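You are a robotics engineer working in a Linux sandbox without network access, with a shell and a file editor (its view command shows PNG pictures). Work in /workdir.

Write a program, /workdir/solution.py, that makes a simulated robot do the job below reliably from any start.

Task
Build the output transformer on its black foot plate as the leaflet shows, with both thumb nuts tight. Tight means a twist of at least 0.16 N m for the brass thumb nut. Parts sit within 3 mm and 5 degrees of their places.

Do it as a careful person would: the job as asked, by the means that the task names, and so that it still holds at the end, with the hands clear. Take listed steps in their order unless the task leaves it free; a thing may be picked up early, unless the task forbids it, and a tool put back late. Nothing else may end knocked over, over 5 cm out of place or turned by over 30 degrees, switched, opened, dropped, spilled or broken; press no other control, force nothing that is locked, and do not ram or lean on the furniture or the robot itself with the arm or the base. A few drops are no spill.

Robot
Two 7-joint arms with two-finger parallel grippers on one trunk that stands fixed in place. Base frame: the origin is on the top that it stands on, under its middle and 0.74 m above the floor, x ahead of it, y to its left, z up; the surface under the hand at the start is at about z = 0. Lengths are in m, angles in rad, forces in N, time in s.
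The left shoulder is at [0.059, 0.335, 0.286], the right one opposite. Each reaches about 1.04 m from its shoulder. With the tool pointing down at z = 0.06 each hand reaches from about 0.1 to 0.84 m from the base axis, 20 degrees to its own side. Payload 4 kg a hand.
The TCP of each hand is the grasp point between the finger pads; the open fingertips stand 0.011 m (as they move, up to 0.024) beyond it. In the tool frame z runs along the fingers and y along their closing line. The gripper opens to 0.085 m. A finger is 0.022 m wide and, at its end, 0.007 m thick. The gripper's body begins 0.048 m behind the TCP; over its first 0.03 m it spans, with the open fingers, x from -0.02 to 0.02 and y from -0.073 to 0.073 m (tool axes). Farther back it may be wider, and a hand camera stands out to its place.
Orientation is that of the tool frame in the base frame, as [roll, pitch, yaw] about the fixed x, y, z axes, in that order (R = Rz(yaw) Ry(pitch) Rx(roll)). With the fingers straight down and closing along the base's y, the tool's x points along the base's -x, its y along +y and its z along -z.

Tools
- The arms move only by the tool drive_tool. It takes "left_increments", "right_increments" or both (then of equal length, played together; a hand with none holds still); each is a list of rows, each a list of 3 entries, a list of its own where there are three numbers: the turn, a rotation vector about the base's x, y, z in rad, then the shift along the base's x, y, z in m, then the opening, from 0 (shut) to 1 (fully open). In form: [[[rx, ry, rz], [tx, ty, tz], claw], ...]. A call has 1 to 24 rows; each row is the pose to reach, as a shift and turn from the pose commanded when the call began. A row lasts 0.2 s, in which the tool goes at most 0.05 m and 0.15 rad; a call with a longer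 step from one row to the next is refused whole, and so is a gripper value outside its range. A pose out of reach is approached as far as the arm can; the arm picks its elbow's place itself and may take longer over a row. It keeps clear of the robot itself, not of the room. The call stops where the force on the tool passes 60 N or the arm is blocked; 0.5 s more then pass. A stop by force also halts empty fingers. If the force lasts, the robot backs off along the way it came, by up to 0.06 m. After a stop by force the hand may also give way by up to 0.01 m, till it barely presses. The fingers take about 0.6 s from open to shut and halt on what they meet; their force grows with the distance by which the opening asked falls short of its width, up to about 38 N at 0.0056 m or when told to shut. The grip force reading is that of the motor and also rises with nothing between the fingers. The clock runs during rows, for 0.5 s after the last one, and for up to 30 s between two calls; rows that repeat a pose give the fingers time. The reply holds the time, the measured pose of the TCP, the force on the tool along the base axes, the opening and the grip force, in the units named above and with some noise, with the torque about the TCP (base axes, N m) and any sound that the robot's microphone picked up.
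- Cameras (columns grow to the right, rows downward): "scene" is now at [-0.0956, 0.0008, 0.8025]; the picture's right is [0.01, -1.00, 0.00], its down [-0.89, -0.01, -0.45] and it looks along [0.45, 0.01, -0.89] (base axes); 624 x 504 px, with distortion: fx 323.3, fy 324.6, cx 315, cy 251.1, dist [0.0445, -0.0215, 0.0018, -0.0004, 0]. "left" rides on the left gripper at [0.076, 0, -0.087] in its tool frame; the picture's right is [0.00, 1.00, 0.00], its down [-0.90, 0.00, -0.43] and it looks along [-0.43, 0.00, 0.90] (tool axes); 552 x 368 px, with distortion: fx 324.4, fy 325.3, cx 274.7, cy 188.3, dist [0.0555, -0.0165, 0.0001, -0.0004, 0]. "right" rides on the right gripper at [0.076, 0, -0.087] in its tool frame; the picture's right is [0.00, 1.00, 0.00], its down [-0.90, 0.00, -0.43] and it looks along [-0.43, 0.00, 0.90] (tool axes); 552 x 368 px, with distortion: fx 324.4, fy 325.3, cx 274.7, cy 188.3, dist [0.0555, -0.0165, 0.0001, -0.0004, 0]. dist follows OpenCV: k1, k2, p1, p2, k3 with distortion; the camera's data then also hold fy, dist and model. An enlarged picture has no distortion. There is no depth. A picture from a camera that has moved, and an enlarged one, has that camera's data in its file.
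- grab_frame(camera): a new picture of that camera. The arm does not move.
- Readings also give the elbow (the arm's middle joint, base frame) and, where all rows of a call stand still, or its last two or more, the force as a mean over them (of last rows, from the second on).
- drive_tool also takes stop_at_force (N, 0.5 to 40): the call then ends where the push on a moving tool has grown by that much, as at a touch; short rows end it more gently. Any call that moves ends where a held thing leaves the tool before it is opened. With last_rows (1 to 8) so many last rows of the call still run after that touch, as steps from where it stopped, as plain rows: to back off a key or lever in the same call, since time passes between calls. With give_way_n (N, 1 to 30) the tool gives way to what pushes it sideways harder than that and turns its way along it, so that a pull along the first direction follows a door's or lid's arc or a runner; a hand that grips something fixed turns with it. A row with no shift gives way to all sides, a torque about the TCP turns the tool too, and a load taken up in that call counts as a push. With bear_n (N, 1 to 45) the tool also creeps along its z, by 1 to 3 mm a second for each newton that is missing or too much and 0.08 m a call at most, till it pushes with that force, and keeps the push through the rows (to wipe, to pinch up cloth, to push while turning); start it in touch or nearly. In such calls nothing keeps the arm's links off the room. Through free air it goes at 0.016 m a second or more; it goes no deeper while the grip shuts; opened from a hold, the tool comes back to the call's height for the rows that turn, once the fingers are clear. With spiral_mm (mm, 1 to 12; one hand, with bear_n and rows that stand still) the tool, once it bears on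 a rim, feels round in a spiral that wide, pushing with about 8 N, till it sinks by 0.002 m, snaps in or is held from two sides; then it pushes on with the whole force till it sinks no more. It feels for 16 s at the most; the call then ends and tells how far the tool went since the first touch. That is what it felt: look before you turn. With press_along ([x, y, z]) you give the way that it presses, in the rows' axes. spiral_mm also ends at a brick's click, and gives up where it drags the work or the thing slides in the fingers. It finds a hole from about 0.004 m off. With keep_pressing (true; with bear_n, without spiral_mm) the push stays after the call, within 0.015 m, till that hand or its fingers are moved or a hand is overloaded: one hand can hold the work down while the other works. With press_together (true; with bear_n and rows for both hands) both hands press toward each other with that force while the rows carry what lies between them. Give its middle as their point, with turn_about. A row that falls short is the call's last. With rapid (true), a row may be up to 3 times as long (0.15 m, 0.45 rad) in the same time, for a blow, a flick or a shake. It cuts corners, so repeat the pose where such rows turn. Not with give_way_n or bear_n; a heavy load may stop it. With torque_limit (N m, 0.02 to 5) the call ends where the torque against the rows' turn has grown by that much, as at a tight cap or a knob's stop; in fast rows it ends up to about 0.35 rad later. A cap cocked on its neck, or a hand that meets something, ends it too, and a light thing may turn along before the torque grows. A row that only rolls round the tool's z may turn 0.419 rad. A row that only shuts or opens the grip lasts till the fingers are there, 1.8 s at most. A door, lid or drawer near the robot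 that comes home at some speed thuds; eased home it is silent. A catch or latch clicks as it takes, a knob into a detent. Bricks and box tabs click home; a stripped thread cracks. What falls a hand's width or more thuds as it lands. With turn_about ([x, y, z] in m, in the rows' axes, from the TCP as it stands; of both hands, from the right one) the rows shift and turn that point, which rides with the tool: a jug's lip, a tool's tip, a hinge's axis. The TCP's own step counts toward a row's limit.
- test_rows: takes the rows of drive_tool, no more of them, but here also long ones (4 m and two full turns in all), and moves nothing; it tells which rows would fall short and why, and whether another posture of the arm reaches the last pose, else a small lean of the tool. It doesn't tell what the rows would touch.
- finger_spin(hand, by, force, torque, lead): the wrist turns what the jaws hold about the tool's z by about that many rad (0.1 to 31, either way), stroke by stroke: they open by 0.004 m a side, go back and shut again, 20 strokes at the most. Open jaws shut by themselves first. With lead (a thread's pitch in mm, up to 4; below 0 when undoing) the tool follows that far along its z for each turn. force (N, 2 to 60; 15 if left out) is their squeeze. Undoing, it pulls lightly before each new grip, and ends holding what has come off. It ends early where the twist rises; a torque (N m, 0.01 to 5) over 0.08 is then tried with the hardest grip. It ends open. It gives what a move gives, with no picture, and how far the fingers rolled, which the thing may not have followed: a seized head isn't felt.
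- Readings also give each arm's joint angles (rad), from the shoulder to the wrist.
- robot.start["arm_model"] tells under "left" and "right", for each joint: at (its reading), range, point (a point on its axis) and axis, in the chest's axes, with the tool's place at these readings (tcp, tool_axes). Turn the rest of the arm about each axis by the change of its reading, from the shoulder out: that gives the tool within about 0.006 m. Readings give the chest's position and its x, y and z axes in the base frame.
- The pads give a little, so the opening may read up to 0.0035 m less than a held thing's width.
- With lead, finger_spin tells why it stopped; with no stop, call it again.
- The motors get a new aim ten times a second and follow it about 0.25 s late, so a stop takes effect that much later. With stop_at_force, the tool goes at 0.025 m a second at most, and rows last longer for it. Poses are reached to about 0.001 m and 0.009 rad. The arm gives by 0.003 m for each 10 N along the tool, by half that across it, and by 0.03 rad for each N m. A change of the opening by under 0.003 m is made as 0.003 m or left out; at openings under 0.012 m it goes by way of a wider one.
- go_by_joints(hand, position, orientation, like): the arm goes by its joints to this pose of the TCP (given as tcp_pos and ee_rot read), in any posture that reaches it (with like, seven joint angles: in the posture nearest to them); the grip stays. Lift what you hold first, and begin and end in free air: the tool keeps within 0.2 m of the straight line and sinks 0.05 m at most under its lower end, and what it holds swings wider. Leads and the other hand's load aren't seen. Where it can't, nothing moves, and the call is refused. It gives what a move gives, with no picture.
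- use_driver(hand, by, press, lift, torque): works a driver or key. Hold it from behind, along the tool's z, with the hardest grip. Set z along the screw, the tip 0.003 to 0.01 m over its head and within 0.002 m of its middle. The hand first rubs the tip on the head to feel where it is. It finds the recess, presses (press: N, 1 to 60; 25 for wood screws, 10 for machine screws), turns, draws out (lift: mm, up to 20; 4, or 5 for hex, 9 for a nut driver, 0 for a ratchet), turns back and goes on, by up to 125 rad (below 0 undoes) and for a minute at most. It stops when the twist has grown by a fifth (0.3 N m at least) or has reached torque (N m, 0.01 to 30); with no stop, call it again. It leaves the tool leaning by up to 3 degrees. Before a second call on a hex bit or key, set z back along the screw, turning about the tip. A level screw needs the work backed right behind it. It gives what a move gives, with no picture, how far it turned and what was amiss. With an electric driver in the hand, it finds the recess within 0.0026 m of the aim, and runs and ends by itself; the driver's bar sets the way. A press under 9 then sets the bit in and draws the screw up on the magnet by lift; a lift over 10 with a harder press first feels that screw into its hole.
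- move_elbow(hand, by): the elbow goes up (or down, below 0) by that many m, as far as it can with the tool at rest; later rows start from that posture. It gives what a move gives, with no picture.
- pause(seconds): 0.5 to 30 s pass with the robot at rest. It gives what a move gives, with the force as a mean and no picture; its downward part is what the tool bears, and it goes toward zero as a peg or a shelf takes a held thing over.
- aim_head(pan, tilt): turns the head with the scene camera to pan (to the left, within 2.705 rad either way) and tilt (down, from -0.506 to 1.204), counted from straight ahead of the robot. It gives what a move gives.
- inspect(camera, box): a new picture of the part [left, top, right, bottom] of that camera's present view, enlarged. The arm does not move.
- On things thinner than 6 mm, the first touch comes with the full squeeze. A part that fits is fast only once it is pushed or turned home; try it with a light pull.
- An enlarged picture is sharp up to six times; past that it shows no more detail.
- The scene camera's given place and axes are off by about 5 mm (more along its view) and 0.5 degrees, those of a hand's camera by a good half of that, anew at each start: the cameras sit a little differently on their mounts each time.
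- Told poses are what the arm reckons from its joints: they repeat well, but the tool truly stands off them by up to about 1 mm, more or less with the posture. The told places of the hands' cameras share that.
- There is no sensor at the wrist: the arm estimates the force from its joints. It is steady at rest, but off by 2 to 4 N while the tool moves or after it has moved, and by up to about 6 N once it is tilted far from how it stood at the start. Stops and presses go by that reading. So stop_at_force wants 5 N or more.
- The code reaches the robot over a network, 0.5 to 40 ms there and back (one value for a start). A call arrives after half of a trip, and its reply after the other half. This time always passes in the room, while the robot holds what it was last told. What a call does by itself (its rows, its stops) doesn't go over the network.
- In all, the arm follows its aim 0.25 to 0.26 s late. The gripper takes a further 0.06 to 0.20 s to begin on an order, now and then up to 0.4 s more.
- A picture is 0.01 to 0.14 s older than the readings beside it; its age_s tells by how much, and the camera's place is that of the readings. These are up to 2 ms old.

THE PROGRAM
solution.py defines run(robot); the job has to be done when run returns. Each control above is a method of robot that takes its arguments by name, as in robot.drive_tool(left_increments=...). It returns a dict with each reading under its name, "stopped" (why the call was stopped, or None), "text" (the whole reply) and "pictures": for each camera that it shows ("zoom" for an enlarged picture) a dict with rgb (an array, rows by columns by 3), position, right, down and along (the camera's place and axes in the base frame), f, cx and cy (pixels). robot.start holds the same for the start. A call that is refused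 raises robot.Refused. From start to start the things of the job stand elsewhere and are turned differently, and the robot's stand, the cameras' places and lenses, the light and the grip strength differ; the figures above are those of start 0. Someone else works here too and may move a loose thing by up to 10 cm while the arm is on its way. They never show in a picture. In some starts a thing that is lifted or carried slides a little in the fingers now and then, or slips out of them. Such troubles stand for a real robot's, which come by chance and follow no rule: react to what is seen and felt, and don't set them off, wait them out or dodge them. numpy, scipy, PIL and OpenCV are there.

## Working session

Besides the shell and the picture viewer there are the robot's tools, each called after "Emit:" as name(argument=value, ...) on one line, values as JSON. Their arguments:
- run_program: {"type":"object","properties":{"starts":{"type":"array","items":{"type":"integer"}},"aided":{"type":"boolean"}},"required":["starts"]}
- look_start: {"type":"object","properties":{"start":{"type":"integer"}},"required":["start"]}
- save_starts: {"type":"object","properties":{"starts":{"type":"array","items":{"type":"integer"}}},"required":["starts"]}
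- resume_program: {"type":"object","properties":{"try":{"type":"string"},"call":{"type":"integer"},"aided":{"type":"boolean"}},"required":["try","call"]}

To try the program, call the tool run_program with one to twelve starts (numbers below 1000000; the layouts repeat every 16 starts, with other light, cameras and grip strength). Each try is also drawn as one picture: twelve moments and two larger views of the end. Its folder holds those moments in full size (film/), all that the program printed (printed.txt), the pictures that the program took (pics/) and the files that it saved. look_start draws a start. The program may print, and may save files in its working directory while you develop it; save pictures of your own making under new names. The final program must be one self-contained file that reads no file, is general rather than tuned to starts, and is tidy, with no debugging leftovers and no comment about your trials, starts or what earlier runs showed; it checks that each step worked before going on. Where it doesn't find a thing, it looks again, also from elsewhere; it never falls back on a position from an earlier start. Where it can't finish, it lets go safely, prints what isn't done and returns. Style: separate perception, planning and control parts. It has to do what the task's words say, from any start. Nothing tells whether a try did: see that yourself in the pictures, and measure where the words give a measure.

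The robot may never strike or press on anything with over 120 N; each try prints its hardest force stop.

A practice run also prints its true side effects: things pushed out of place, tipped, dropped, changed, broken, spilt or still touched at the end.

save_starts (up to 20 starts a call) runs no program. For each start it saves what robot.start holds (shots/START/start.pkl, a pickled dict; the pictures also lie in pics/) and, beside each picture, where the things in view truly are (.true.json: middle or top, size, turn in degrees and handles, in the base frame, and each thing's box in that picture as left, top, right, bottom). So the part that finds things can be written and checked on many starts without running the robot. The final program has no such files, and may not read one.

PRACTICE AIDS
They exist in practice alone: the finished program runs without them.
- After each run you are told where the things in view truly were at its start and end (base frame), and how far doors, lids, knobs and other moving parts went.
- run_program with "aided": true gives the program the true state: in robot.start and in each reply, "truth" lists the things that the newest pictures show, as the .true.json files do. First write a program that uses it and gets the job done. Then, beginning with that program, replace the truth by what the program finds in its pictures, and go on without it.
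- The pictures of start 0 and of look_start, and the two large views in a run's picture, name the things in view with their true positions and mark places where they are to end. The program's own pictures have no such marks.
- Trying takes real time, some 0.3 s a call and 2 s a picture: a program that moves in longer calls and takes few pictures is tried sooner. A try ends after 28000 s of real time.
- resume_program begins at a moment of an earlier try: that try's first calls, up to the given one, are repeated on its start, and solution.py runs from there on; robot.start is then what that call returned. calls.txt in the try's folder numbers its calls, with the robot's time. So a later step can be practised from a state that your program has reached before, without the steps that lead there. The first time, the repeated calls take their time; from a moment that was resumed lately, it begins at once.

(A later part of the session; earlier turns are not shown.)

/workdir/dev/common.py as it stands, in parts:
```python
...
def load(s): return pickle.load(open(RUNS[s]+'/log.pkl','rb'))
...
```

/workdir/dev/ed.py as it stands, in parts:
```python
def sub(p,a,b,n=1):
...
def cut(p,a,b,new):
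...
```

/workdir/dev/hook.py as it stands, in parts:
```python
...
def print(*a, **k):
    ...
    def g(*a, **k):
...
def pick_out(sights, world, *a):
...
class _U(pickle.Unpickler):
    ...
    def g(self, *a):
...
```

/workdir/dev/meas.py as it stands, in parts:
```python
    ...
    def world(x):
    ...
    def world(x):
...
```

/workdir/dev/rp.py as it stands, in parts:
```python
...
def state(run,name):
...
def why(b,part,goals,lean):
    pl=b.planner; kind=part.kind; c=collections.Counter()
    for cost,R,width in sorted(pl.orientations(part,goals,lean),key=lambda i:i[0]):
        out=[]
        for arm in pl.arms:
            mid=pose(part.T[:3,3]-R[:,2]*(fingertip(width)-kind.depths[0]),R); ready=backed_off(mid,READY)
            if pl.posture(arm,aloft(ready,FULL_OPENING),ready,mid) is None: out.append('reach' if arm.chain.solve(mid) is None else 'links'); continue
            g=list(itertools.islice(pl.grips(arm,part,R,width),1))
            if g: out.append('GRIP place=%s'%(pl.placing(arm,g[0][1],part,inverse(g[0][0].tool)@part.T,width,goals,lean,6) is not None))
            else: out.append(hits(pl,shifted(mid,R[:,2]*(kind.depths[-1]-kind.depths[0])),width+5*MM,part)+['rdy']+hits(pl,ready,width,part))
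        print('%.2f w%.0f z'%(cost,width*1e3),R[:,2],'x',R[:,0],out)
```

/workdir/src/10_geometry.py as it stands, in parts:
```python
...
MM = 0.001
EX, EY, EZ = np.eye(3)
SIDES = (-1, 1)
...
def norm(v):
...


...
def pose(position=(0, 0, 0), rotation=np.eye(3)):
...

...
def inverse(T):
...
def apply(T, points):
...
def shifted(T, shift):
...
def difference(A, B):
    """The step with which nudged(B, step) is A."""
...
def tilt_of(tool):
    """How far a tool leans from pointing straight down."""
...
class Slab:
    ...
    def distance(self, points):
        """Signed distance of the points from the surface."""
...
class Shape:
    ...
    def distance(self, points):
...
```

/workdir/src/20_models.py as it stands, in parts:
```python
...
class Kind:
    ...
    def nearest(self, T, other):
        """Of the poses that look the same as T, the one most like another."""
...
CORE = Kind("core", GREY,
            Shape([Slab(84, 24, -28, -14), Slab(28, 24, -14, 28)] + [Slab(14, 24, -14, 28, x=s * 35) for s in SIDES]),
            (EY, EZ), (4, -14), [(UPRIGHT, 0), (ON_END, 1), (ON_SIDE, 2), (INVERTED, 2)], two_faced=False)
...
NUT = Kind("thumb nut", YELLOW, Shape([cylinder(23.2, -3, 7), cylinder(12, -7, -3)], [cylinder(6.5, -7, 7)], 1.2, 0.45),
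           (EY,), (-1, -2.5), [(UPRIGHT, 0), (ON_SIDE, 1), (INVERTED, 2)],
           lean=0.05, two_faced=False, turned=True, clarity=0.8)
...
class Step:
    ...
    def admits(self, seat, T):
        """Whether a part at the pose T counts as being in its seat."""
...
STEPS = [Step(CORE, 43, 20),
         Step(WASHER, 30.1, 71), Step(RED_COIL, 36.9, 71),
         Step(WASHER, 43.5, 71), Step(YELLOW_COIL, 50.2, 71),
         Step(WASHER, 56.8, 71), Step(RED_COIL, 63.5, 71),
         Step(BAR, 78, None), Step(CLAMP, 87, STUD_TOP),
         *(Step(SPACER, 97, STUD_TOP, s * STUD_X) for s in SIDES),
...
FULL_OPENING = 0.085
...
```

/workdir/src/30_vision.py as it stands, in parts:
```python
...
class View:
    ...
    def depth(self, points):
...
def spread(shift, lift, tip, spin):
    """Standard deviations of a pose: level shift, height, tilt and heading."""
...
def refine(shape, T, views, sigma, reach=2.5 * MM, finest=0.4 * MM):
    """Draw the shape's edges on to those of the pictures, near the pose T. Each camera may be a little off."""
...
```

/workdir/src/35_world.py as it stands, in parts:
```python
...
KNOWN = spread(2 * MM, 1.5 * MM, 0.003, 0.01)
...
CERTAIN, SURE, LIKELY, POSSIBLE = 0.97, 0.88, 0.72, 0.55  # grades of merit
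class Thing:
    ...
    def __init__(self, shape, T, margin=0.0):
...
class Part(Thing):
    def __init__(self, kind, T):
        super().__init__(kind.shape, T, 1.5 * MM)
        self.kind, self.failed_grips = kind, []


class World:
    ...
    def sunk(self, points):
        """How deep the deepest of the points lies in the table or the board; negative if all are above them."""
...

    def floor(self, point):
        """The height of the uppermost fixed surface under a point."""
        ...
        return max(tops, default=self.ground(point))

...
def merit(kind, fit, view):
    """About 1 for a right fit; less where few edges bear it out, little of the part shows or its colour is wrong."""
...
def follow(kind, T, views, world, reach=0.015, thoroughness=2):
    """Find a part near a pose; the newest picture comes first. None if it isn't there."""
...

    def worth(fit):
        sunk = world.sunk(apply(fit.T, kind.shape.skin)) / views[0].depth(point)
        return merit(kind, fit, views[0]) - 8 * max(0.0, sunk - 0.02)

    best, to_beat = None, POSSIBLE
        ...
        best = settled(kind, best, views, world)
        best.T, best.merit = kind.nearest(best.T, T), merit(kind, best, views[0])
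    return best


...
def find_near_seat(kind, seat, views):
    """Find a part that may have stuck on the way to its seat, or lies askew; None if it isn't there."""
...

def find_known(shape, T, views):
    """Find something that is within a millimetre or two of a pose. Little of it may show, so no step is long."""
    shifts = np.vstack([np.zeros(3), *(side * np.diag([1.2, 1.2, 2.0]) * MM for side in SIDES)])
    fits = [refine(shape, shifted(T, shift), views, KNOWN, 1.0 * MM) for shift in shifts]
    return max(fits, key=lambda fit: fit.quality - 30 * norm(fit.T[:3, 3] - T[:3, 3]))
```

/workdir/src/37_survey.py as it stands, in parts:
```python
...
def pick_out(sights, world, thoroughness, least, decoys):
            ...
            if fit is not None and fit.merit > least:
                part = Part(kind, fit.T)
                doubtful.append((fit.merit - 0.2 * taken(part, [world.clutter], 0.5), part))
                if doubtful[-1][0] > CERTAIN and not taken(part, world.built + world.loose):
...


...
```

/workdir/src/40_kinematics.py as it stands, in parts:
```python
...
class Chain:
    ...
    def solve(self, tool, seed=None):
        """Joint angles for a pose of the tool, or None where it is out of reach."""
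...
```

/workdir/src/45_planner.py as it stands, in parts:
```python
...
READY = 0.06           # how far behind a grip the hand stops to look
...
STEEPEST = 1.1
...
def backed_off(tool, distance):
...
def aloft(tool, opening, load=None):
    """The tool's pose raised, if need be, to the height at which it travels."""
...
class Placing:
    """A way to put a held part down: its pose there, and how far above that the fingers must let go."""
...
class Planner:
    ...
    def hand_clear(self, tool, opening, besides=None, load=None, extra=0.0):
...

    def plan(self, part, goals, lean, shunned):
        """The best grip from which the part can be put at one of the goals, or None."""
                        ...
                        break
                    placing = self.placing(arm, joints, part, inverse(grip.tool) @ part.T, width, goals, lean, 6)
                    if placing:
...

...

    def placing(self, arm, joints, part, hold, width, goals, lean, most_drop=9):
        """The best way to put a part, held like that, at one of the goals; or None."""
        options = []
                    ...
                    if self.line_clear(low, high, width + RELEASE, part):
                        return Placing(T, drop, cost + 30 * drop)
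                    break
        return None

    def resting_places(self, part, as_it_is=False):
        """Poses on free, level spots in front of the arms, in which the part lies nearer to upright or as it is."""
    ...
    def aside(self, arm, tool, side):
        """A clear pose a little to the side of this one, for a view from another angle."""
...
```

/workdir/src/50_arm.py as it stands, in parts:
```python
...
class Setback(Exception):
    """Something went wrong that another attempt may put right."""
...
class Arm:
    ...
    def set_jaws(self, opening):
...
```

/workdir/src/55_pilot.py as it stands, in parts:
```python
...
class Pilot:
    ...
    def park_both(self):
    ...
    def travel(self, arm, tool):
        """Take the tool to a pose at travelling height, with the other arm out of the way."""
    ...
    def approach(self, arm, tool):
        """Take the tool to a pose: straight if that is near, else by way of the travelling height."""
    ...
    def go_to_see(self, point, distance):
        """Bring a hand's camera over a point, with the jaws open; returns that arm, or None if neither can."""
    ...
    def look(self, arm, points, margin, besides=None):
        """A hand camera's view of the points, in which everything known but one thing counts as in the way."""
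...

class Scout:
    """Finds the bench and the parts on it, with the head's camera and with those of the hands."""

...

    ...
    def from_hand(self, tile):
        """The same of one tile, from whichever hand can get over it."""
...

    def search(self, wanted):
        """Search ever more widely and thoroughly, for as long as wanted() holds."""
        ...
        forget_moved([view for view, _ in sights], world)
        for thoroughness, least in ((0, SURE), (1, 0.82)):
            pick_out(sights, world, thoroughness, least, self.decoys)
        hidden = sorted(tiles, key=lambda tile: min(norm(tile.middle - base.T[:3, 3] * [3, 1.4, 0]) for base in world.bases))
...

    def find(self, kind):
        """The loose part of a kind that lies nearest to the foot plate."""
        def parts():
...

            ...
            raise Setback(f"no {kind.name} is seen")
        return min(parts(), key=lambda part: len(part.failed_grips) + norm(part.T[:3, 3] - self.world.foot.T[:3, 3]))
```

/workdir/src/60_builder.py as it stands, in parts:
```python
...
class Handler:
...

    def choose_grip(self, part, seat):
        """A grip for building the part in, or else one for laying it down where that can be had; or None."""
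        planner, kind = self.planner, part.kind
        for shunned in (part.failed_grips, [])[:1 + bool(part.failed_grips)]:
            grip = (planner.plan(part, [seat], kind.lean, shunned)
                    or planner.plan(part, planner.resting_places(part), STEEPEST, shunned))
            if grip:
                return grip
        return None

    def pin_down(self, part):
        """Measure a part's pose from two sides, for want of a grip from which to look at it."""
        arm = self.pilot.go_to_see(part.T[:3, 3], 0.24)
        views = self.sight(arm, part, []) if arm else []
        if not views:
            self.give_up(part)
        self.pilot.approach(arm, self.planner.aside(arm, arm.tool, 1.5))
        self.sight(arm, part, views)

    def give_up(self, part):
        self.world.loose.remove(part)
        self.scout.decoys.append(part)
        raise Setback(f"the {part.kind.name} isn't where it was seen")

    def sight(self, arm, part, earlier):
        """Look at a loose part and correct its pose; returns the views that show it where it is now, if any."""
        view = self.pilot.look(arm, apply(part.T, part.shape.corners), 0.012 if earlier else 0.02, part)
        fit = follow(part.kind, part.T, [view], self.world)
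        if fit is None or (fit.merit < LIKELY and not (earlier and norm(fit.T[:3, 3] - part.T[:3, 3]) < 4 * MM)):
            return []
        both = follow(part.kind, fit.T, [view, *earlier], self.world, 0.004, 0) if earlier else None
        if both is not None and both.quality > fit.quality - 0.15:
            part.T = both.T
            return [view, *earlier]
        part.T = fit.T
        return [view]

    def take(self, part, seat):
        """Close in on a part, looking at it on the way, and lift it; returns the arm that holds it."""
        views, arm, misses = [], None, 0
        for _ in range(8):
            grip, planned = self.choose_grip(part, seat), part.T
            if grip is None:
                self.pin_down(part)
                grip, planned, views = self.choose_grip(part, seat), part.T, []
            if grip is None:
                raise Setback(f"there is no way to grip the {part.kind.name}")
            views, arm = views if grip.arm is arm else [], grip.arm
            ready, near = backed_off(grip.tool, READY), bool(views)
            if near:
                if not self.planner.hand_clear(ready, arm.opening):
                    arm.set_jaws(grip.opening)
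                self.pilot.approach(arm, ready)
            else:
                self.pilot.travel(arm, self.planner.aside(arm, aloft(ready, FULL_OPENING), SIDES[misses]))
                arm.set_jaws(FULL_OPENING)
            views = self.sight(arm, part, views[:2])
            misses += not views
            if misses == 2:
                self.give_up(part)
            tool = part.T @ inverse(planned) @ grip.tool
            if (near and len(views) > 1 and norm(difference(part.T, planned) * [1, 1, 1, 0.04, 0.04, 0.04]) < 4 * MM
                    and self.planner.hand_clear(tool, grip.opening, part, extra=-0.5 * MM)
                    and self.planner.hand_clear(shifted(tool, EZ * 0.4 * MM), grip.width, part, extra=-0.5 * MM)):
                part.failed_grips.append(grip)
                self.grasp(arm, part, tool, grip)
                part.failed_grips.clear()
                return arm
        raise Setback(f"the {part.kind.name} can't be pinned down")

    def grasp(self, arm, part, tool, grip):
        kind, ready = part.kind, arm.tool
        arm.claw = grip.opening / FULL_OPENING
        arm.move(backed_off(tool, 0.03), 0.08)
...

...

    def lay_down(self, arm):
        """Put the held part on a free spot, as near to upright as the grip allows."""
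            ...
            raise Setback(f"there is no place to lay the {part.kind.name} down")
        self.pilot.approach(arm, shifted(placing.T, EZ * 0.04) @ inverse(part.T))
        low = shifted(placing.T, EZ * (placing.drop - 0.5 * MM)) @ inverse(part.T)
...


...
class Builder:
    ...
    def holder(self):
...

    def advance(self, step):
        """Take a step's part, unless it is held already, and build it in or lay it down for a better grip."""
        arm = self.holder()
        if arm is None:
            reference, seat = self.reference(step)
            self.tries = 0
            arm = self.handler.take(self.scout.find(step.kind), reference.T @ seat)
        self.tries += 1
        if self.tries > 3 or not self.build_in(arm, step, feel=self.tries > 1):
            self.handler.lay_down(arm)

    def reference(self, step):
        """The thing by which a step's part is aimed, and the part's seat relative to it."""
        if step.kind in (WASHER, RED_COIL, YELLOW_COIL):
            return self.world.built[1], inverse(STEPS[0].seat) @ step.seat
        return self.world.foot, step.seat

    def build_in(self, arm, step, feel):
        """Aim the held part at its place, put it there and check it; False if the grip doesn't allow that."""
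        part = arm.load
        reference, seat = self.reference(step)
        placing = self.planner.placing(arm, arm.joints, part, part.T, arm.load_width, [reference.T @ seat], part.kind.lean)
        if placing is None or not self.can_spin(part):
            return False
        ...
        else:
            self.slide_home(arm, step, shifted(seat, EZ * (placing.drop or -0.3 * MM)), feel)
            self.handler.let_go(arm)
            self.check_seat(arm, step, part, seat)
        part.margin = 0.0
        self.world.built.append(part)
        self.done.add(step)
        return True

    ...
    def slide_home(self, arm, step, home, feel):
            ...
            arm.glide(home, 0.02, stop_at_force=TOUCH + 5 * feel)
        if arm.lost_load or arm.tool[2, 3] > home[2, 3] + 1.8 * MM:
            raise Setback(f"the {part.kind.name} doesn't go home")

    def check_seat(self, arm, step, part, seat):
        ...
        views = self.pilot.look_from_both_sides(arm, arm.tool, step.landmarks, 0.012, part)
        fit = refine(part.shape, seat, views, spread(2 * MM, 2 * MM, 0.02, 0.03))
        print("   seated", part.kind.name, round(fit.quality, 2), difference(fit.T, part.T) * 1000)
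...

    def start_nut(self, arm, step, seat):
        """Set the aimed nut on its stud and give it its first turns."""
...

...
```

View /tmp/a.png

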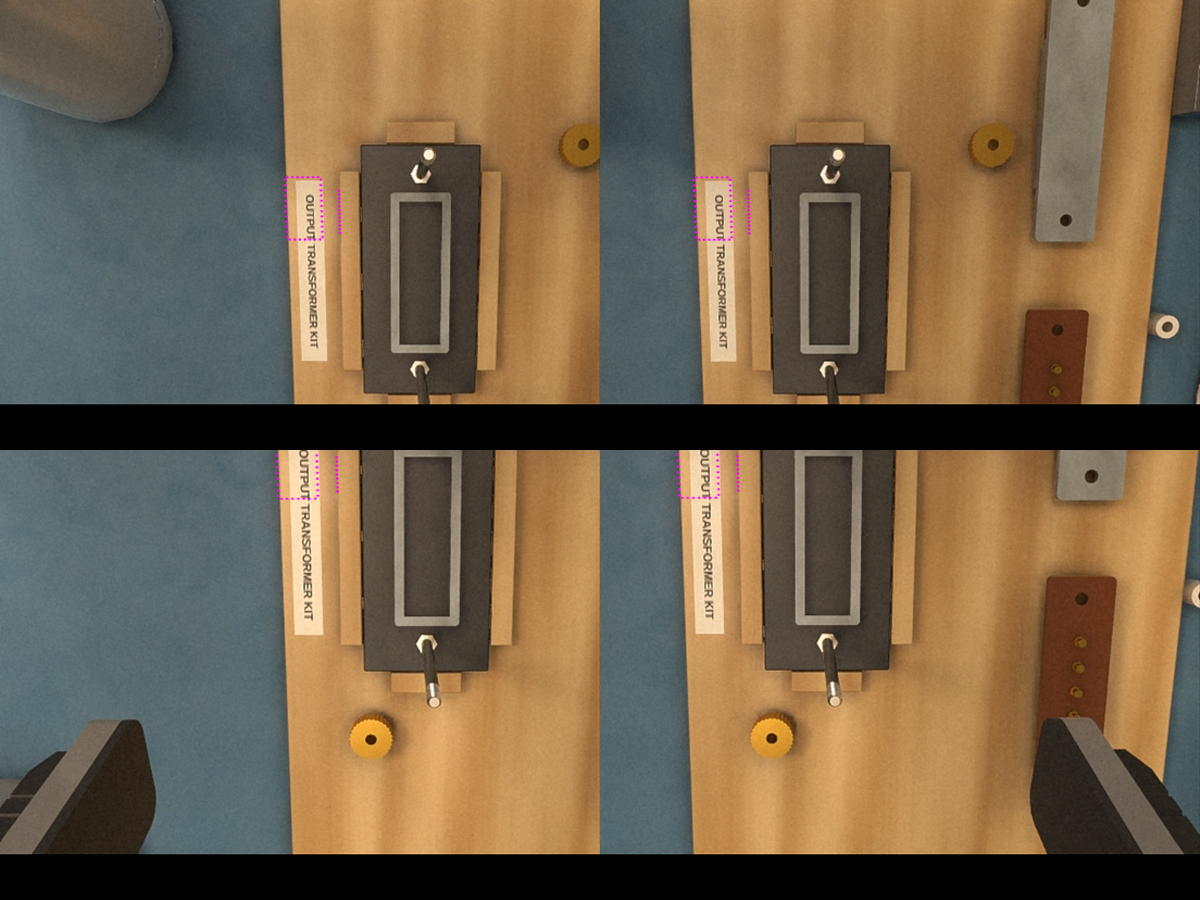

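```bash
cd /workdir && cat > /tmp/e.py <<'E'
exec(open('/workdir/dev/ed.py').read())
sub('35_world.py','''    def floor(self, point):''','''    def gap(self, points):
        """How far the points are from the nearest thing that could bear them."""
        return min(thing.shape.distance(apply(inverse(thing.T), points)).min()
                   for thing in self.surfaces + self.stands + self.built + self.loose)

    def floor(self, point):''')
sub('35_world.py','''        sunk = world.sunk(apply(fit.T, kind.shape.skin)) / views[0].depth(point)
        return merit(kind, fit, views[0]) - 8 * max(0.0, sunk - 0.02)
''','''        skin = apply(fit.T, kind.shape.skin)
        amiss = max(world.sunk(skin), world.gap(skin) - 0.01) / views[0].depth(point)
        return merit(kind, fit, views[0]) - 8 * max(0.0, amiss - 0.02)
''')
sub('35_world.py','''        best.T, best.merit = kind.nearest(best.T, T), merit(kind, best, views[0])''','''        best.T, best.merit = kind.nearest(best.T, T), worth(best)''')
sub('35_world.py','''    def __init__(self, kind, T):
        super().__init__(kind.shape, T, 1.5 * MM)
        self.kind, self.failed_grips = kind, []''','''    def __init__(self, kind, T, doubtful=False):
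        super().__init__(kind.shape, T, 1.5 * MM)
        self.kind, self.doubtful, self.failed_grips = kind, doubtful, []''')
cut('35_world.py','def find_known(',None,'''def find_known(shape, T, views):
    """Find something that is within a millimetre or two of a pose. Little of it may show, so steps are short."""
    shifts = np.vstack([np.zeros(3), *(side * np.diag([1.2, 1.2, 2.0]) * MM for side in SIDES)])
    fits = [refine(shape, shifted(T, shift), views, KNOWN, 1.0 * MM) for shift in shifts]
    fits.append(refine(shape, T, views, KNOWN, 2.5 * MM))
    return max(fits, key=lambda fit: fit.quality - 30 * norm(fit.T[:3, 3] - T[:3, 3]))
''')
sub('37_survey.py','''                part = Part(kind, fit.T)
''','''                part = Part(kind, fit.T, fit.merit < CERTAIN)
''')
# pin_down, sight and give_up move to the scout
s=open('/workdir/src/60_builder.py').read()
i=s.index('    def pin_down('); j=s.index('    def take(')
open('/workdir/src/60_builder.py','w').write(s[:i]+s[j:])
sub('55_pilot.py','''    def search(self, wanted):''','''    def sight(self, arm, part, earlier):
        """Look at a loose part and correct its pose; returns the views that show it where it is now, if any."""
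        view = self.pilot.look(arm, apply(part.T, part.shape.corners), 0.012 if earlier else 0.02, part)
        fit = follow(part.kind, part.T, [view], self.world)
        if fit is None or (fit.merit < LIKELY and not (earlier and norm(fit.T[:3, 3] - part.T[:3, 3]) < 4 * MM)):
            return []
        both = follow(part.kind, fit.T, [view, *earlier], self.world, 0.004, 0) if earlier else None
        if both is not None and both.quality > fit.quality - 0.15:
            part.T = both.T
            return [view, *earlier]
        part.T = fit.T
        return [view]

    def pin_down(self, part):
        """Measure a loose part's pose from two sides; if it isn't there, it is forgotten. Returns whether it is."""
        arm, views = self.pilot.go_to_see(part.T[:3, 3], 0.24), []
        for side in (1.2, -2.4, None) if arm else ():
            views = self.sight(arm, part, views)
            if len(views) > 1 or side is None:
                break
            self.pilot.approach(arm, self.pilot.planner.aside(arm, arm.tool, side))
        part.doubtful = False
        if not views:
            self.forget(part)
        return bool(views)

    def forget(self, part):
        self.world.loose.remove(part)
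        self.decoys.append(part)

    def pick(self, sights, stages, decoys):
        """Pick parts out of views in stages of thoroughness, and take a close look at the doubtful ones."""
        for thoroughness, least in stages:
            pick_out(sights, self.world, thoroughness, least, decoys)
            for part in [part for part in self.world.loose if part.doubtful]:
                self.pin_down(part)

    def search(self, wanted):''')
cut('55_pilot.py','''        for thoroughness, least in ((0, SURE), (1, 0.82)):
            pick_out(sights, world''','''    def find(self''','''        self.pick(sights, QUICK_SEARCH, self.decoys)
        hidden = sorted(tiles, key=lambda tile: min(norm(tile.middle - base.T[:3, 3] * [3, 1.4, 0]) for base in world.bases))
        for tile in hidden:
            if wanted():
                close = self.from_hand(tile)
                self.pick(close, QUICK_SEARCH, [])
                sights += close
        if wanted():
            self.pick(sights, LAST_SEARCH, self.decoys)

''')
sub('55_pilot.py','''class Scout:''','''QUICK_SEARCH, LAST_SEARCH = ((0, SURE), (1, 0.82)), ((2, LIKELY),)  # thoroughness and least merit


class Scout:''')
cut('60_builder.py','    def choose_grip(','    def grasp(','''    def take(self, part, seat):
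        """Close in on a part, looking at it on the way, and lift it; returns the arm that holds it."""
        views, arm, misses = [], None, 0
        for _ in range(8):
            grip, planned = self.planner.choose_grip(part, seat), part.T
            if grip is None:
                if not self.scout.pin_down(part):
                    raise Setback(f"the {part.kind.name} isn't where it was seen")
                grip, planned, views = self.planner.choose_grip(part, seat), part.T, []
            if grip is None:
                raise Setback(f"there is no way to grip the {part.kind.name}")
            views, arm = views if grip.arm is arm else [], grip.arm
            ready, near = backed_off(grip.tool, READY), bool(views)
            if near:
                if not self.planner.hand_clear(ready, arm.opening):
                    arm.set_jaws(grip.opening)
                self.pilot.approach(arm, ready)
            else:
                self.pilot.travel(arm, self.planner.aside(arm, aloft(ready, FULL_OPENING), SIDES[misses]))
                arm.set_jaws(FULL_OPENING)
            views = self.scout.sight(arm, part, views[:2])
            misses += not views
            if misses == 2:
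                self.scout.forget(part)
                raise Setback(f"the {part.kind.name} isn't where it was seen")
            tool = part.T @ inverse(planned) @ grip.tool
            if (near and len(views) > 1 and norm(difference(part.T, planned) * [1, 1, 1, 0.04, 0.04, 0.04]) < 4 * MM
                    and self.planner.hand_clear(tool, grip.opening, part, extra=-0.5 * MM)
                    and self.planner.hand_clear(shifted(tool, EZ * 0.4 * MM), grip.width, part, extra=-0.5 * MM)):
                part.failed_grips.append(grip)
                self.grasp(arm, part, tool, grip)
                part.failed_grips.clear()
                return arm
        raise Setback(f"the {part.kind.name} can't be pinned down")

''')
cut('60_builder.py','    def lay_down(','        self.pilot.approach(arm, shifted(placing.T, EZ * 0.04)','''    def lay_down(self, arm, seat):
        """Put the held part on a free spot, as near to upright as the grip allows."""
        part = arm.load
        placing = self.planner.way_station(arm, seat)
        if placing is None:
            raise Setback(f"there is no place to lay the {part.kind.name} down")
''')
sub('45_planner.py','''    def plan(self, part, goals, lean, shunned):''','''    def choose_grip(self, part, seat):
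        """A grip for building a part in, else for turning it nearer to upright, else for moving it; or None."""
        for shunned in (part.failed_grips, [])[:1 + bool(part.failed_grips)]:
            grip = (self.useful_grip(part, seat, shunned)
                    or self.plan(part, self.resting_places(part, as_it_is=True), STEEPEST, shunned))
            if grip:
                return grip
        return None

    def useful_grip(self, part, seat, shunned=()):
        return (self.plan(part, [seat], part.kind.lean, shunned)
                or self.plan(part, self.resting_places(part), STEEPEST, shunned))

    def way_station(self, arm, seat):
        """A way to lay the held part down, if possible such that it can be taken on from there; or None."""
        part, found = Part(arm.load.kind, arm.tool @ arm.load.T), []
        for as_it_is, most_drop in ((False, 9), (True, 30)):
            goals = self.resting_places(part, as_it_is)
            for placing in itertools.islice(self.placings(arm, arm.joints, part, arm.load.T, arm.load_width, goals,
                                                          STEEPEST + 0.2, most_drop), 12):
                if self.useful_grip(Part(part.kind, placing.T), seat):
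                    return placing
                found.append(placing)
        return next(iter(found), None)

    def plan(self, part, goals, lean, shunned):''')
sub('45_planner.py','''placing = self.placing(arm, joints, part, inverse(grip.tool) @ part.T, width, goals, lean, 6)''','''placing = next(self.placings(arm, joints, part, inverse(grip.tool) @ part.T, width, goals, lean, 6), None)''')
sub('45_planner.py','''    def placing(self, arm, joints, part, hold, width, goals, lean, most_drop=9):
        """The best way to put a part, held like that, at one of the goals; or None."""''','''    def placings(self, arm, joints, part, hold, width, goals, lean, most_drop=9):
        """The ways to put a part, held like that, at one of the goals; the best first."""''')
sub('45_planner.py','''                        return Placing(T, drop, cost + 30 * drop)
                    break
        return None
''','''                        yield Placing(T, drop, cost + 30 * drop)
                    break
''')
sub('60_builder.py','''        placing = self.planner.placing(arm, arm.joints, part, part.T, arm.load_width, [reference.T @ seat], part.kind.lean)
''','''        placing = next(self.planner.placings(arm, arm.joints, part, part.T, arm.load_width, [reference.T @ seat],
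                                             part.kind.lean), None)
''')
cut('60_builder.py','    def advance(','    def reference(','''    def advance(self, step):
        """Take a step's part, unless it is held already, and build it in or lay it down for a better grip."""
        arm = self.holder()
        reference, seat = self.reference(step)
        seat = reference.T @ seat
        if arm is None:
            part = self.scout.find(step.kind, seat[:3, 3])
            if step.kind is not NUT and step.admits(seat, part.T):
                self.world.loose.remove(part)
                return self.count_as_built(step, part)
            self.tries = 0
            arm = self.handler.take(part, seat)
        self.tries += 1
        if self.tries > 3 or not self.build_in(arm, step, feel=self.tries > 1):
            self.handler.lay_down(arm, seat)

    def count_as_built(self, step, part):
        part.margin = 0.0
        self.world.built.append(part)
        self.done.add(step)

''')
sub('60_builder.py','''        part.margin = 0.0
        self.world.built.append(part)
        self.done.add(step)
        return True''','''        self.count_as_built(step, part)
        return True''')
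sub('55_pilot.py','''    def find(self, kind):
        """The loose part of a kind that lies nearest to the foot plate."""''','''    def find(self, kind, point):
        """The loose part of a kind that lies nearest to a point."""''')
sub('55_pilot.py','norm(part.T[:3, 3] - self.world.foot.T[:3, 3]))','norm(part.T[:3, 3] - point))')
sub('60_builder.py','''            self.handler.lay_down(arm)
        self.pilot.park_both()''','''            self.handler.lay_down(arm, self.world.foot.T)
        self.pilot.park_both()''')
sub('60_builder.py','shifted(seat, EZ * (placing.drop or -0.3 * MM)), feel)','shifted(seat, EZ * (placing.drop or -1.0 * MM)), feel)')
sub('60_builder.py','arm.tool[2, 3] > home[2, 3] + 1.8 * MM:','arm.tool[2, 3] > home[2, 3] + 3.6 * MM:')
cut('60_builder.py','''        fit = refine(part.shape, seat, views, spread(2''','''    def start_nut(''','''        fit = find_known(part.shape, seat, views)
        print("   seated", part.kind.name, round(fit.quality, 2), difference(fit.T, part.T) * 1000)
        if merit(part.kind, fit, views[0]) < SURE or not step.travel:
            other = find_near_seat(part.kind, seat, views)
            fit = other if other is not None and other.quality > fit.quality + 0.08 else fit
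        if fit.quality < 0.3:
            raise Setback(f"the {part.kind.name} isn't seen in its place")
        if not step.admits(seat, fit.T):
            part.T = fit.T
            self.world.loose.append(part)
            raise Setback(f"the {part.kind.name} doesn't sit right")
        if step.kind is CORE:
            part.T = fit.T

''')
E
python /tmp/e.py; ./build.sh dev/hook.py; sed -i 's/pl.placing(arm,g\[0\]\[1\],part,inverse(g\[0\]\[0\].tool)@part.T,width,goals,lean,6) is not None/any(pl.placings(arm,g[0][1],part,inverse(g[0][0].tool)@part.T,width,goals,lean,6))/' dev/rp.py
cat > /tmp/t.py <<'E'
exec(open('/workdir/dev/rp.py').read())
b=state('020_start7','state_0_50'); w=b.world; pl=b.planner
for a in b.pilot.arms: a.offset=np.zeros(3)
part=[p for p in w.loose if p.kind is CORE][0]; seat=w.foot.T@STEPS[0].seat
for i in range(4):
    t=time.time(); g=pl.choose_grip(part,seat); print(part.T[:3,3]*1e3,part.T[2,:3],g and (g.arm.side,math.degrees(tilt_of(g.tool)),g.width,(inverse(g.tool)@part.T)[:3,3]*1e3),time.time()-t)
    arm=g.arm; w.loose.remove(part); part.T=inverse(g.tool)@part.T; arm.load=part; arm.load_width=g.width
    hi=aloft(g.tool,g.width,part); arm.link.readings=dict(arm.link.readings); r=arm.link.readings
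    r[arm.side+'_tcp_pos']=hi[:3,3]; r[arm.side+'_ee_rot']=Rotation.from_matrix(hi[:3,:3]).as_euler('xyz'); r[arm.side+'_joint angles']=arm.chain.solve(hi)
    if any(pl.placings(arm,arm.joints,part,part.T,g.width,[seat],CORE.lean)): print('direct'); break
    t=time.time(); p=pl.way_station(arm,seat); print('  ->',p.T[:3,3]*1e3,p.drop,math.degrees(tilt_of(p.T@inverse(part.T))),time.time()-t)
    part.T=p.T; w.loose.append(part); arm.load=None
E
python /tmp/t.py
```

```text
2269 solution.py
[131.72  69.08  12.58] [-0.  1.  0.] ('right', 7.371426093562567, np.float64(0.056), array([-0.  ,  0.  , 15.74])) 0.6218397617340088
  -> [290.   -10.    21.18] 0.0 7.371426093562567 2.6978213787078857
[290.   -10.    21.18] [-0.  1.  0.] ('left', 52.369604281590334, np.float64(0.056), array([ 0.  , -0.  , 15.74])) 2.627760887145996
  -> [290. -10.  51.] 0.0 37.499999999999986 0.9699277877807617
[290. -10.  51.] [-1.  0.  0.] ('right', 37.50000000000002, np.float64(0.024), array([ 0.  ,  0.  , 20.12])) 0.7339067459106445
  -> [290. -10.  37.] 0.0 52.499999999999964 0.14566516876220703
[290. -10.  37.] [0. 0. 1.] ('right', 0.0, np.float64(0.024), array([-0.  ,  0.  , 20.12])) 0.07482385635375977
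direct
```

Emit:
run_program(starts=[7,8,4,10])

```text
start 7: the program ran to its end; ended at 242 s after 110 calls; force stops 0; side effects: trafo core is still touched; picture: runs/021_start7/film.png
truly, at the start (base frame, m): three-legged core middle [0.132, 0.068, 0.012], turned 92.0 degrees; insulating washer middle [0.225, -0.117, 0.024], turned -90.0 degrees; red coil middle [0.155, 0.235, 0.011], turned 91.0 degrees; insulating washer middle [0.31, -0.117, 0.024], turned -90.0 degrees; yellow coil middle [0.26, 0.395, 0.015], turned 26.0 degrees; insulating washer middle [0.395, -0.117, 0.024], turned -90.0 degrees; red coil middle [0.321, 0.499, 0.006], turned -50.0 degrees; core bar middle [0.441, 0.407, 0.016], turned 136.0 degrees; steel clamp middle [0.385, 0.235, 0.022], turned -90.0 degrees; ceramic spacer middle [0.215, 0.242, 0.017], turned 164.0 degrees; ceramic spacer middle [0.423, -0.2, 0.008], turned -122.0 degrees; brown terminal board middle [0.385, 0.055, 0.028], turned -90.0 degrees; brass thumb nut middle [0.176, 0.156, 0.016], turned 18.0 degrees; brass thumb nut middle [0.436, -0.025, 0.016], turned 22.0 degrees; transformer kit board middle [0.31, 0.145, 0.012], turned -90.0 degrees; transformer leaflet middle [0.596, 0.158, 0.133], turned -89.0 degrees
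truly, at the end (base frame, m): three-legged core middle [0.487, 0.376, 0.549], turned 115.0 degrees; insulating washer middle [0.225, -0.117, 0.024], turned -90.0 degrees; red coil middle [0.155, 0.235, 0.011], turned 91.0 degrees; insulating washer middle [0.31, -0.117, 0.024], turned -90.0 degrees; yellow coil middle [0.26, 0.395, 0.015], turned 26.0 degrees; insulating washer middle [0.395, -0.117, 0.024], turned -90.0 degrees; red coil middle [0.321, 0.499, 0.006], turned -50.0 degrees; core bar middle [0.441, 0.407, 0.016], turned 136.0 degrees; steel clamp middle [0.385, 0.235, 0.022], turned -90.0 degrees; ceramic spacer middle [0.215, 0.242, 0.017], turned 164.0 degrees; ceramic spacer middle [0.423, -0.2, 0.008], turned -122.0 degrees; brown terminal board middle [0.385, 0.055, 0.028], turned -90.0 degrees; brass thumb nut middle [0.176, 0.156, 0.016], turned 18.0 degrees; brass thumb nut middle [0.436, -0.025, 0.016], turned 22.0 degrees
Setback: there is no clear way
Setback: go_by_joints was refused: it found no way there; nothing moved
Setback: go_by_joints was refused: it found no way there; nothing moved
Setback: go_by_joints was refused: it found no way there; nothing moved
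Setback: go_by_joints was refused: it found no way there; nothing moved
Setback: go_by_joints was refused: it found no way there; nothing moved
Setback: go_by_joints was refused: it found no way there; nothing moved
Setback: go_by_joints was refused: it found no way there; nothing moved
Setback: go_by_joints was refused: it found no way there; nothing moved
Setback: go_by_joints was refused: it found no way there; nothing moved
Setback: go_by_joints was refused: it found no way there; nothing moved
Not finished, as too many attempts have failed: not built in: core, washer, red coil, washer, yellow coil, was
The hands couldn't be drawn clear: go_by_joints was refused: it found no way there; nothing moved.
sim 240 s, real 249 s

start 8: the program ran to its end; ended at 542 s after 358 calls; force stops 0; side effects: none; picture: runs/021_start8/film.png
truly, at the start (base frame, m): three-legged core middle [0.219, 0.433, 0.037], turned -149.0 degrees; insulating washer middle [0.225, -0.067, 0.024], turned -90.0 degrees; insulating washer middle [0.31, -0.067, 0.024], turned -90.0 degrees; yellow coil middle [0.459, 0.477, 0.012], turned -92.0 degrees; insulating washer middle [0.395, -0.067, 0.024], turned -90.0 degrees; red coil middle [0.343, 0.547, 0.006], turned 64.0 degrees; core bar middle [0.463, 0.329, 0.011], turned -90.0 degrees; steel clamp middle [0.385, 0.285, 0.022], turned -90.0 degrees; ceramic spacer middle [0.38, -0.126, 0.007], turned -180.0 degrees; ceramic spacer middle [0.457, 0.163, 0.008], turned -84.0 degrees; brown terminal board middle [0.385, 0.105, 0.028], turned -90.0 degrees; brass thumb nut middle [0.219, 0.083, 0.016], turned -122.0 degrees; brass thumb nut middle [0.342, 0.269, 0.016], turned 79.0 degrees; power supply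 leaflet middle [0.528, 0.795, 0.133], turned -90.0 degrees; steel thumb nut middle [0.195, 0.733, 0.119], turned -90.0 degrees; small plywood block middle [0.2, 0.61, 0.009], turned -90.0 degrees
truly, at the end (base frame, m): three-legged core middle [0.25, 0.196, 0.043], turned 90.0 degrees; insulating washer middle [0.25, 0.196, 0.03], turned -90.0 degrees; red coil middle [0.25, 0.196, 0.037], turned -90.0 degrees; insulating washer middle [0.25, 0.195, 0.043], turned -91.0 degrees; yellow coil middle [0.249, 0.195, 0.05], turned -90.0 degrees; insulating washer middle [0.249, 0.195, 0.057], turned -90.0 degrees; red coil middle [0.249, 0.196, 0.064], turned 89.0 degrees; core bar middle [0.463, 0.329, 0.011], turned -90.0 degrees; steel clamp middle [0.385, 0.285, 0.022], turned -90.0 degrees; ceramic spacer middle [0.38, -0.126, 0.007], turned -180.0 degrees; ceramic spacer middle [0.457, 0.163, 0.008], turned -84.0 degrees; brown terminal board middle [0.385, 0.105, 0.028], turned -90.0 degrees; brass thumb nut middle [0.219, 0.083, 0.016], turned -122.0 degrees; brass thumb nut middle [0.342, 0.269, 0.016], turned 79.0 degrees
Setback: the red coil isn't where it was seen
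Setback: there is no clear way
Setback: there is no clear way
Setback: there is no clear way
Setback: there is no clear way
Setback: there is no clear way
Setback: there is no clear way
Setback: there is no clear way
Setback: there is no clear way
Setback: there is no clear way
Setback: there is no clear way
Setback: there is no clear way
Setback: there is no clear way
Not finished, as too many attempts have failed: not built in: core bar, clamp, spacer, spacer, terminal board,
sim 542 s, real 550 s

start 4: the program ran to its end; ended at 1260 s after 710 calls; force stops 0; side effects: none; picture: runs/021_start4/film.png
truly, at the start (base frame, m): three-legged core middle [0.226, 0.21, 0.037], turned 109.0 degrees; insulating washer middle [0.275, -0.067, 0.024], turned -90.0 degrees; insulating washer middle [0.36, -0.067, 0.024], turned -90.0 degrees; yellow coil middle [0.333, 0.5, 0.015], turned -73.0 degrees; insulating washer middle [0.445, -0.067, 0.024], turned -90.0 degrees; red coil middle [0.266, 0.343, 0.015], turned -28.0 degrees; core bar middle [0.47, 0.523, 0.007], turned 5.0 degrees; steel clamp middle [0.435, 0.285, 0.022], turned -90.0 degrees; ceramic spacer middle [0.481, -0.158, 0.008], turned 138.0 degrees; ceramic spacer middle [0.15, -0.046, 0.008], turned 140.0 degrees; brown terminal board middle [0.435, 0.105, 0.028], turned -90.0 degrees; brass thumb nut middle [0.425, -0.006, 0.016], turned -78.0 degrees; brass thumb nut middle [0.376, -0.009, 0.016], turned -5.0 degrees; transformer leaflet middle [0.621, 0.223, 0.133], turned -91.0 degrees; transformer kit board middle [0.36, 0.195, 0.012], turned -90.0 degrees; black foot plate middle [0.3, 0.195, 0.063], turned -90.0 degrees
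truly, at the end (base frame, m): three-legged core middle [0.3, 0.195, 0.043], turned 90.0 degrees; red coil middle [0.3, 0.195, 0.064], turned 89.0 degrees; yellow coil middle [0.3, 0.196, 0.05], turned -90.0 degrees; red coil middle [0.3, 0.196, 0.037], turned -90.0 degrees; core bar middle [0.3, 0.196, 0.078], turned -90.0 degrees; steel clamp middle [0.301, 0.195, 0.084], turned -90.0 degrees; ceramic spacer middle [0.3, 0.137, 0.097], turned -149.0 degrees; brown terminal board middle [0.3, 0.196, 0.109], turned -91.0 degrees; brass thumb nut middle [0.3, 0.137, 0.115], turned 164.0 degrees; brass thumb nut middle [0.301, 0.253, 0.116], turned -13.0 degrees
Setback: the core bar doesn't sit right
The transformer is built and both thumb nuts are tight.
sim 1260 s, real 1080 s

start 10: the program ran to its end; ended at 1776 s after 803 calls; force stops 0; side effects: none; picture: runs/021_start10/film.png
truly, at the start (base frame, m): three-legged core middle [0.253, 0.334, 0.037], turned -36.0 degrees; insulating washer middle [0.225, -0.067, 0.024], turned -90.0 degrees; red coil middle [-0.005, 0.42, 0.006], turned 19.0 degrees; insulating washer middle [0.31, -0.067, 0.024], turned -90.0 degrees; yellow coil middle [0.16, 0.29, 0.013], turned -32.0 degrees; insulating washer middle [0.395, -0.067, 0.024], turned -90.0 degrees; red coil middle [0.395, 0.461, 0.015], turned -90.0 degrees; core bar middle [0.367, 0.554, 0.007], turned -151.0 degrees; steel clamp middle [0.385, 0.285, 0.022], turned -90.0 degrees; ceramic spacer middle [0.445, -0.058, 0.017], turned 0.0 degrees; ceramic spacer middle [0.178, 0.076, 0.017], turned -117.0 degrees; brown terminal board middle [0.385, 0.105, 0.028], turned -90.0 degrees; brass thumb nut middle [0.32, 0.042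, 0.016], turned -70.0 degrees; brass thumb nut middle [0.1, -0.032, 0.007], turned 122.0 degrees; steel thumb nut middle [0.195, 0.733, 0.119], turned -90.0 degrees; power supply leaflet middle [0.529, 0.795, 0.133], turned -90.0 degrees
truly, at the end (base frame, m): three-legged core middle [0.25, 0.194, 0.043], turned -91.0 degrees; red coil middle [0.251, 0.194, 0.064], turned -91.0 degrees; yellow coil middle [0.251, 0.194, 0.05], turned -90.0 degrees; red coil middle [0.251, 0.194, 0.037], turned -90.0 degrees; core bar middle [0.251, 0.194, 0.078], turned 89.0 degrees; steel clamp middle [0.25, 0.194, 0.084], turned 89.0 degrees; ceramic spacer middle [0.25, 0.137, 0.097], turned -1.0 degrees; brown terminal board middle [0.25, 0.195, 0.109], turned -90.0 degrees; brass thumb nut middle [0.251, 0.252, 0.115], turned 117.0 degrees; brass thumb nut middle [0.25, 0.136, 0.116], turned 130.0 degrees
Setback: there is no clear way
Setback: there is no clear way
Setback: there is no clear way
The transformer is built and both thumb nuts are tight.
sim 1776 s, real 1462 s
```

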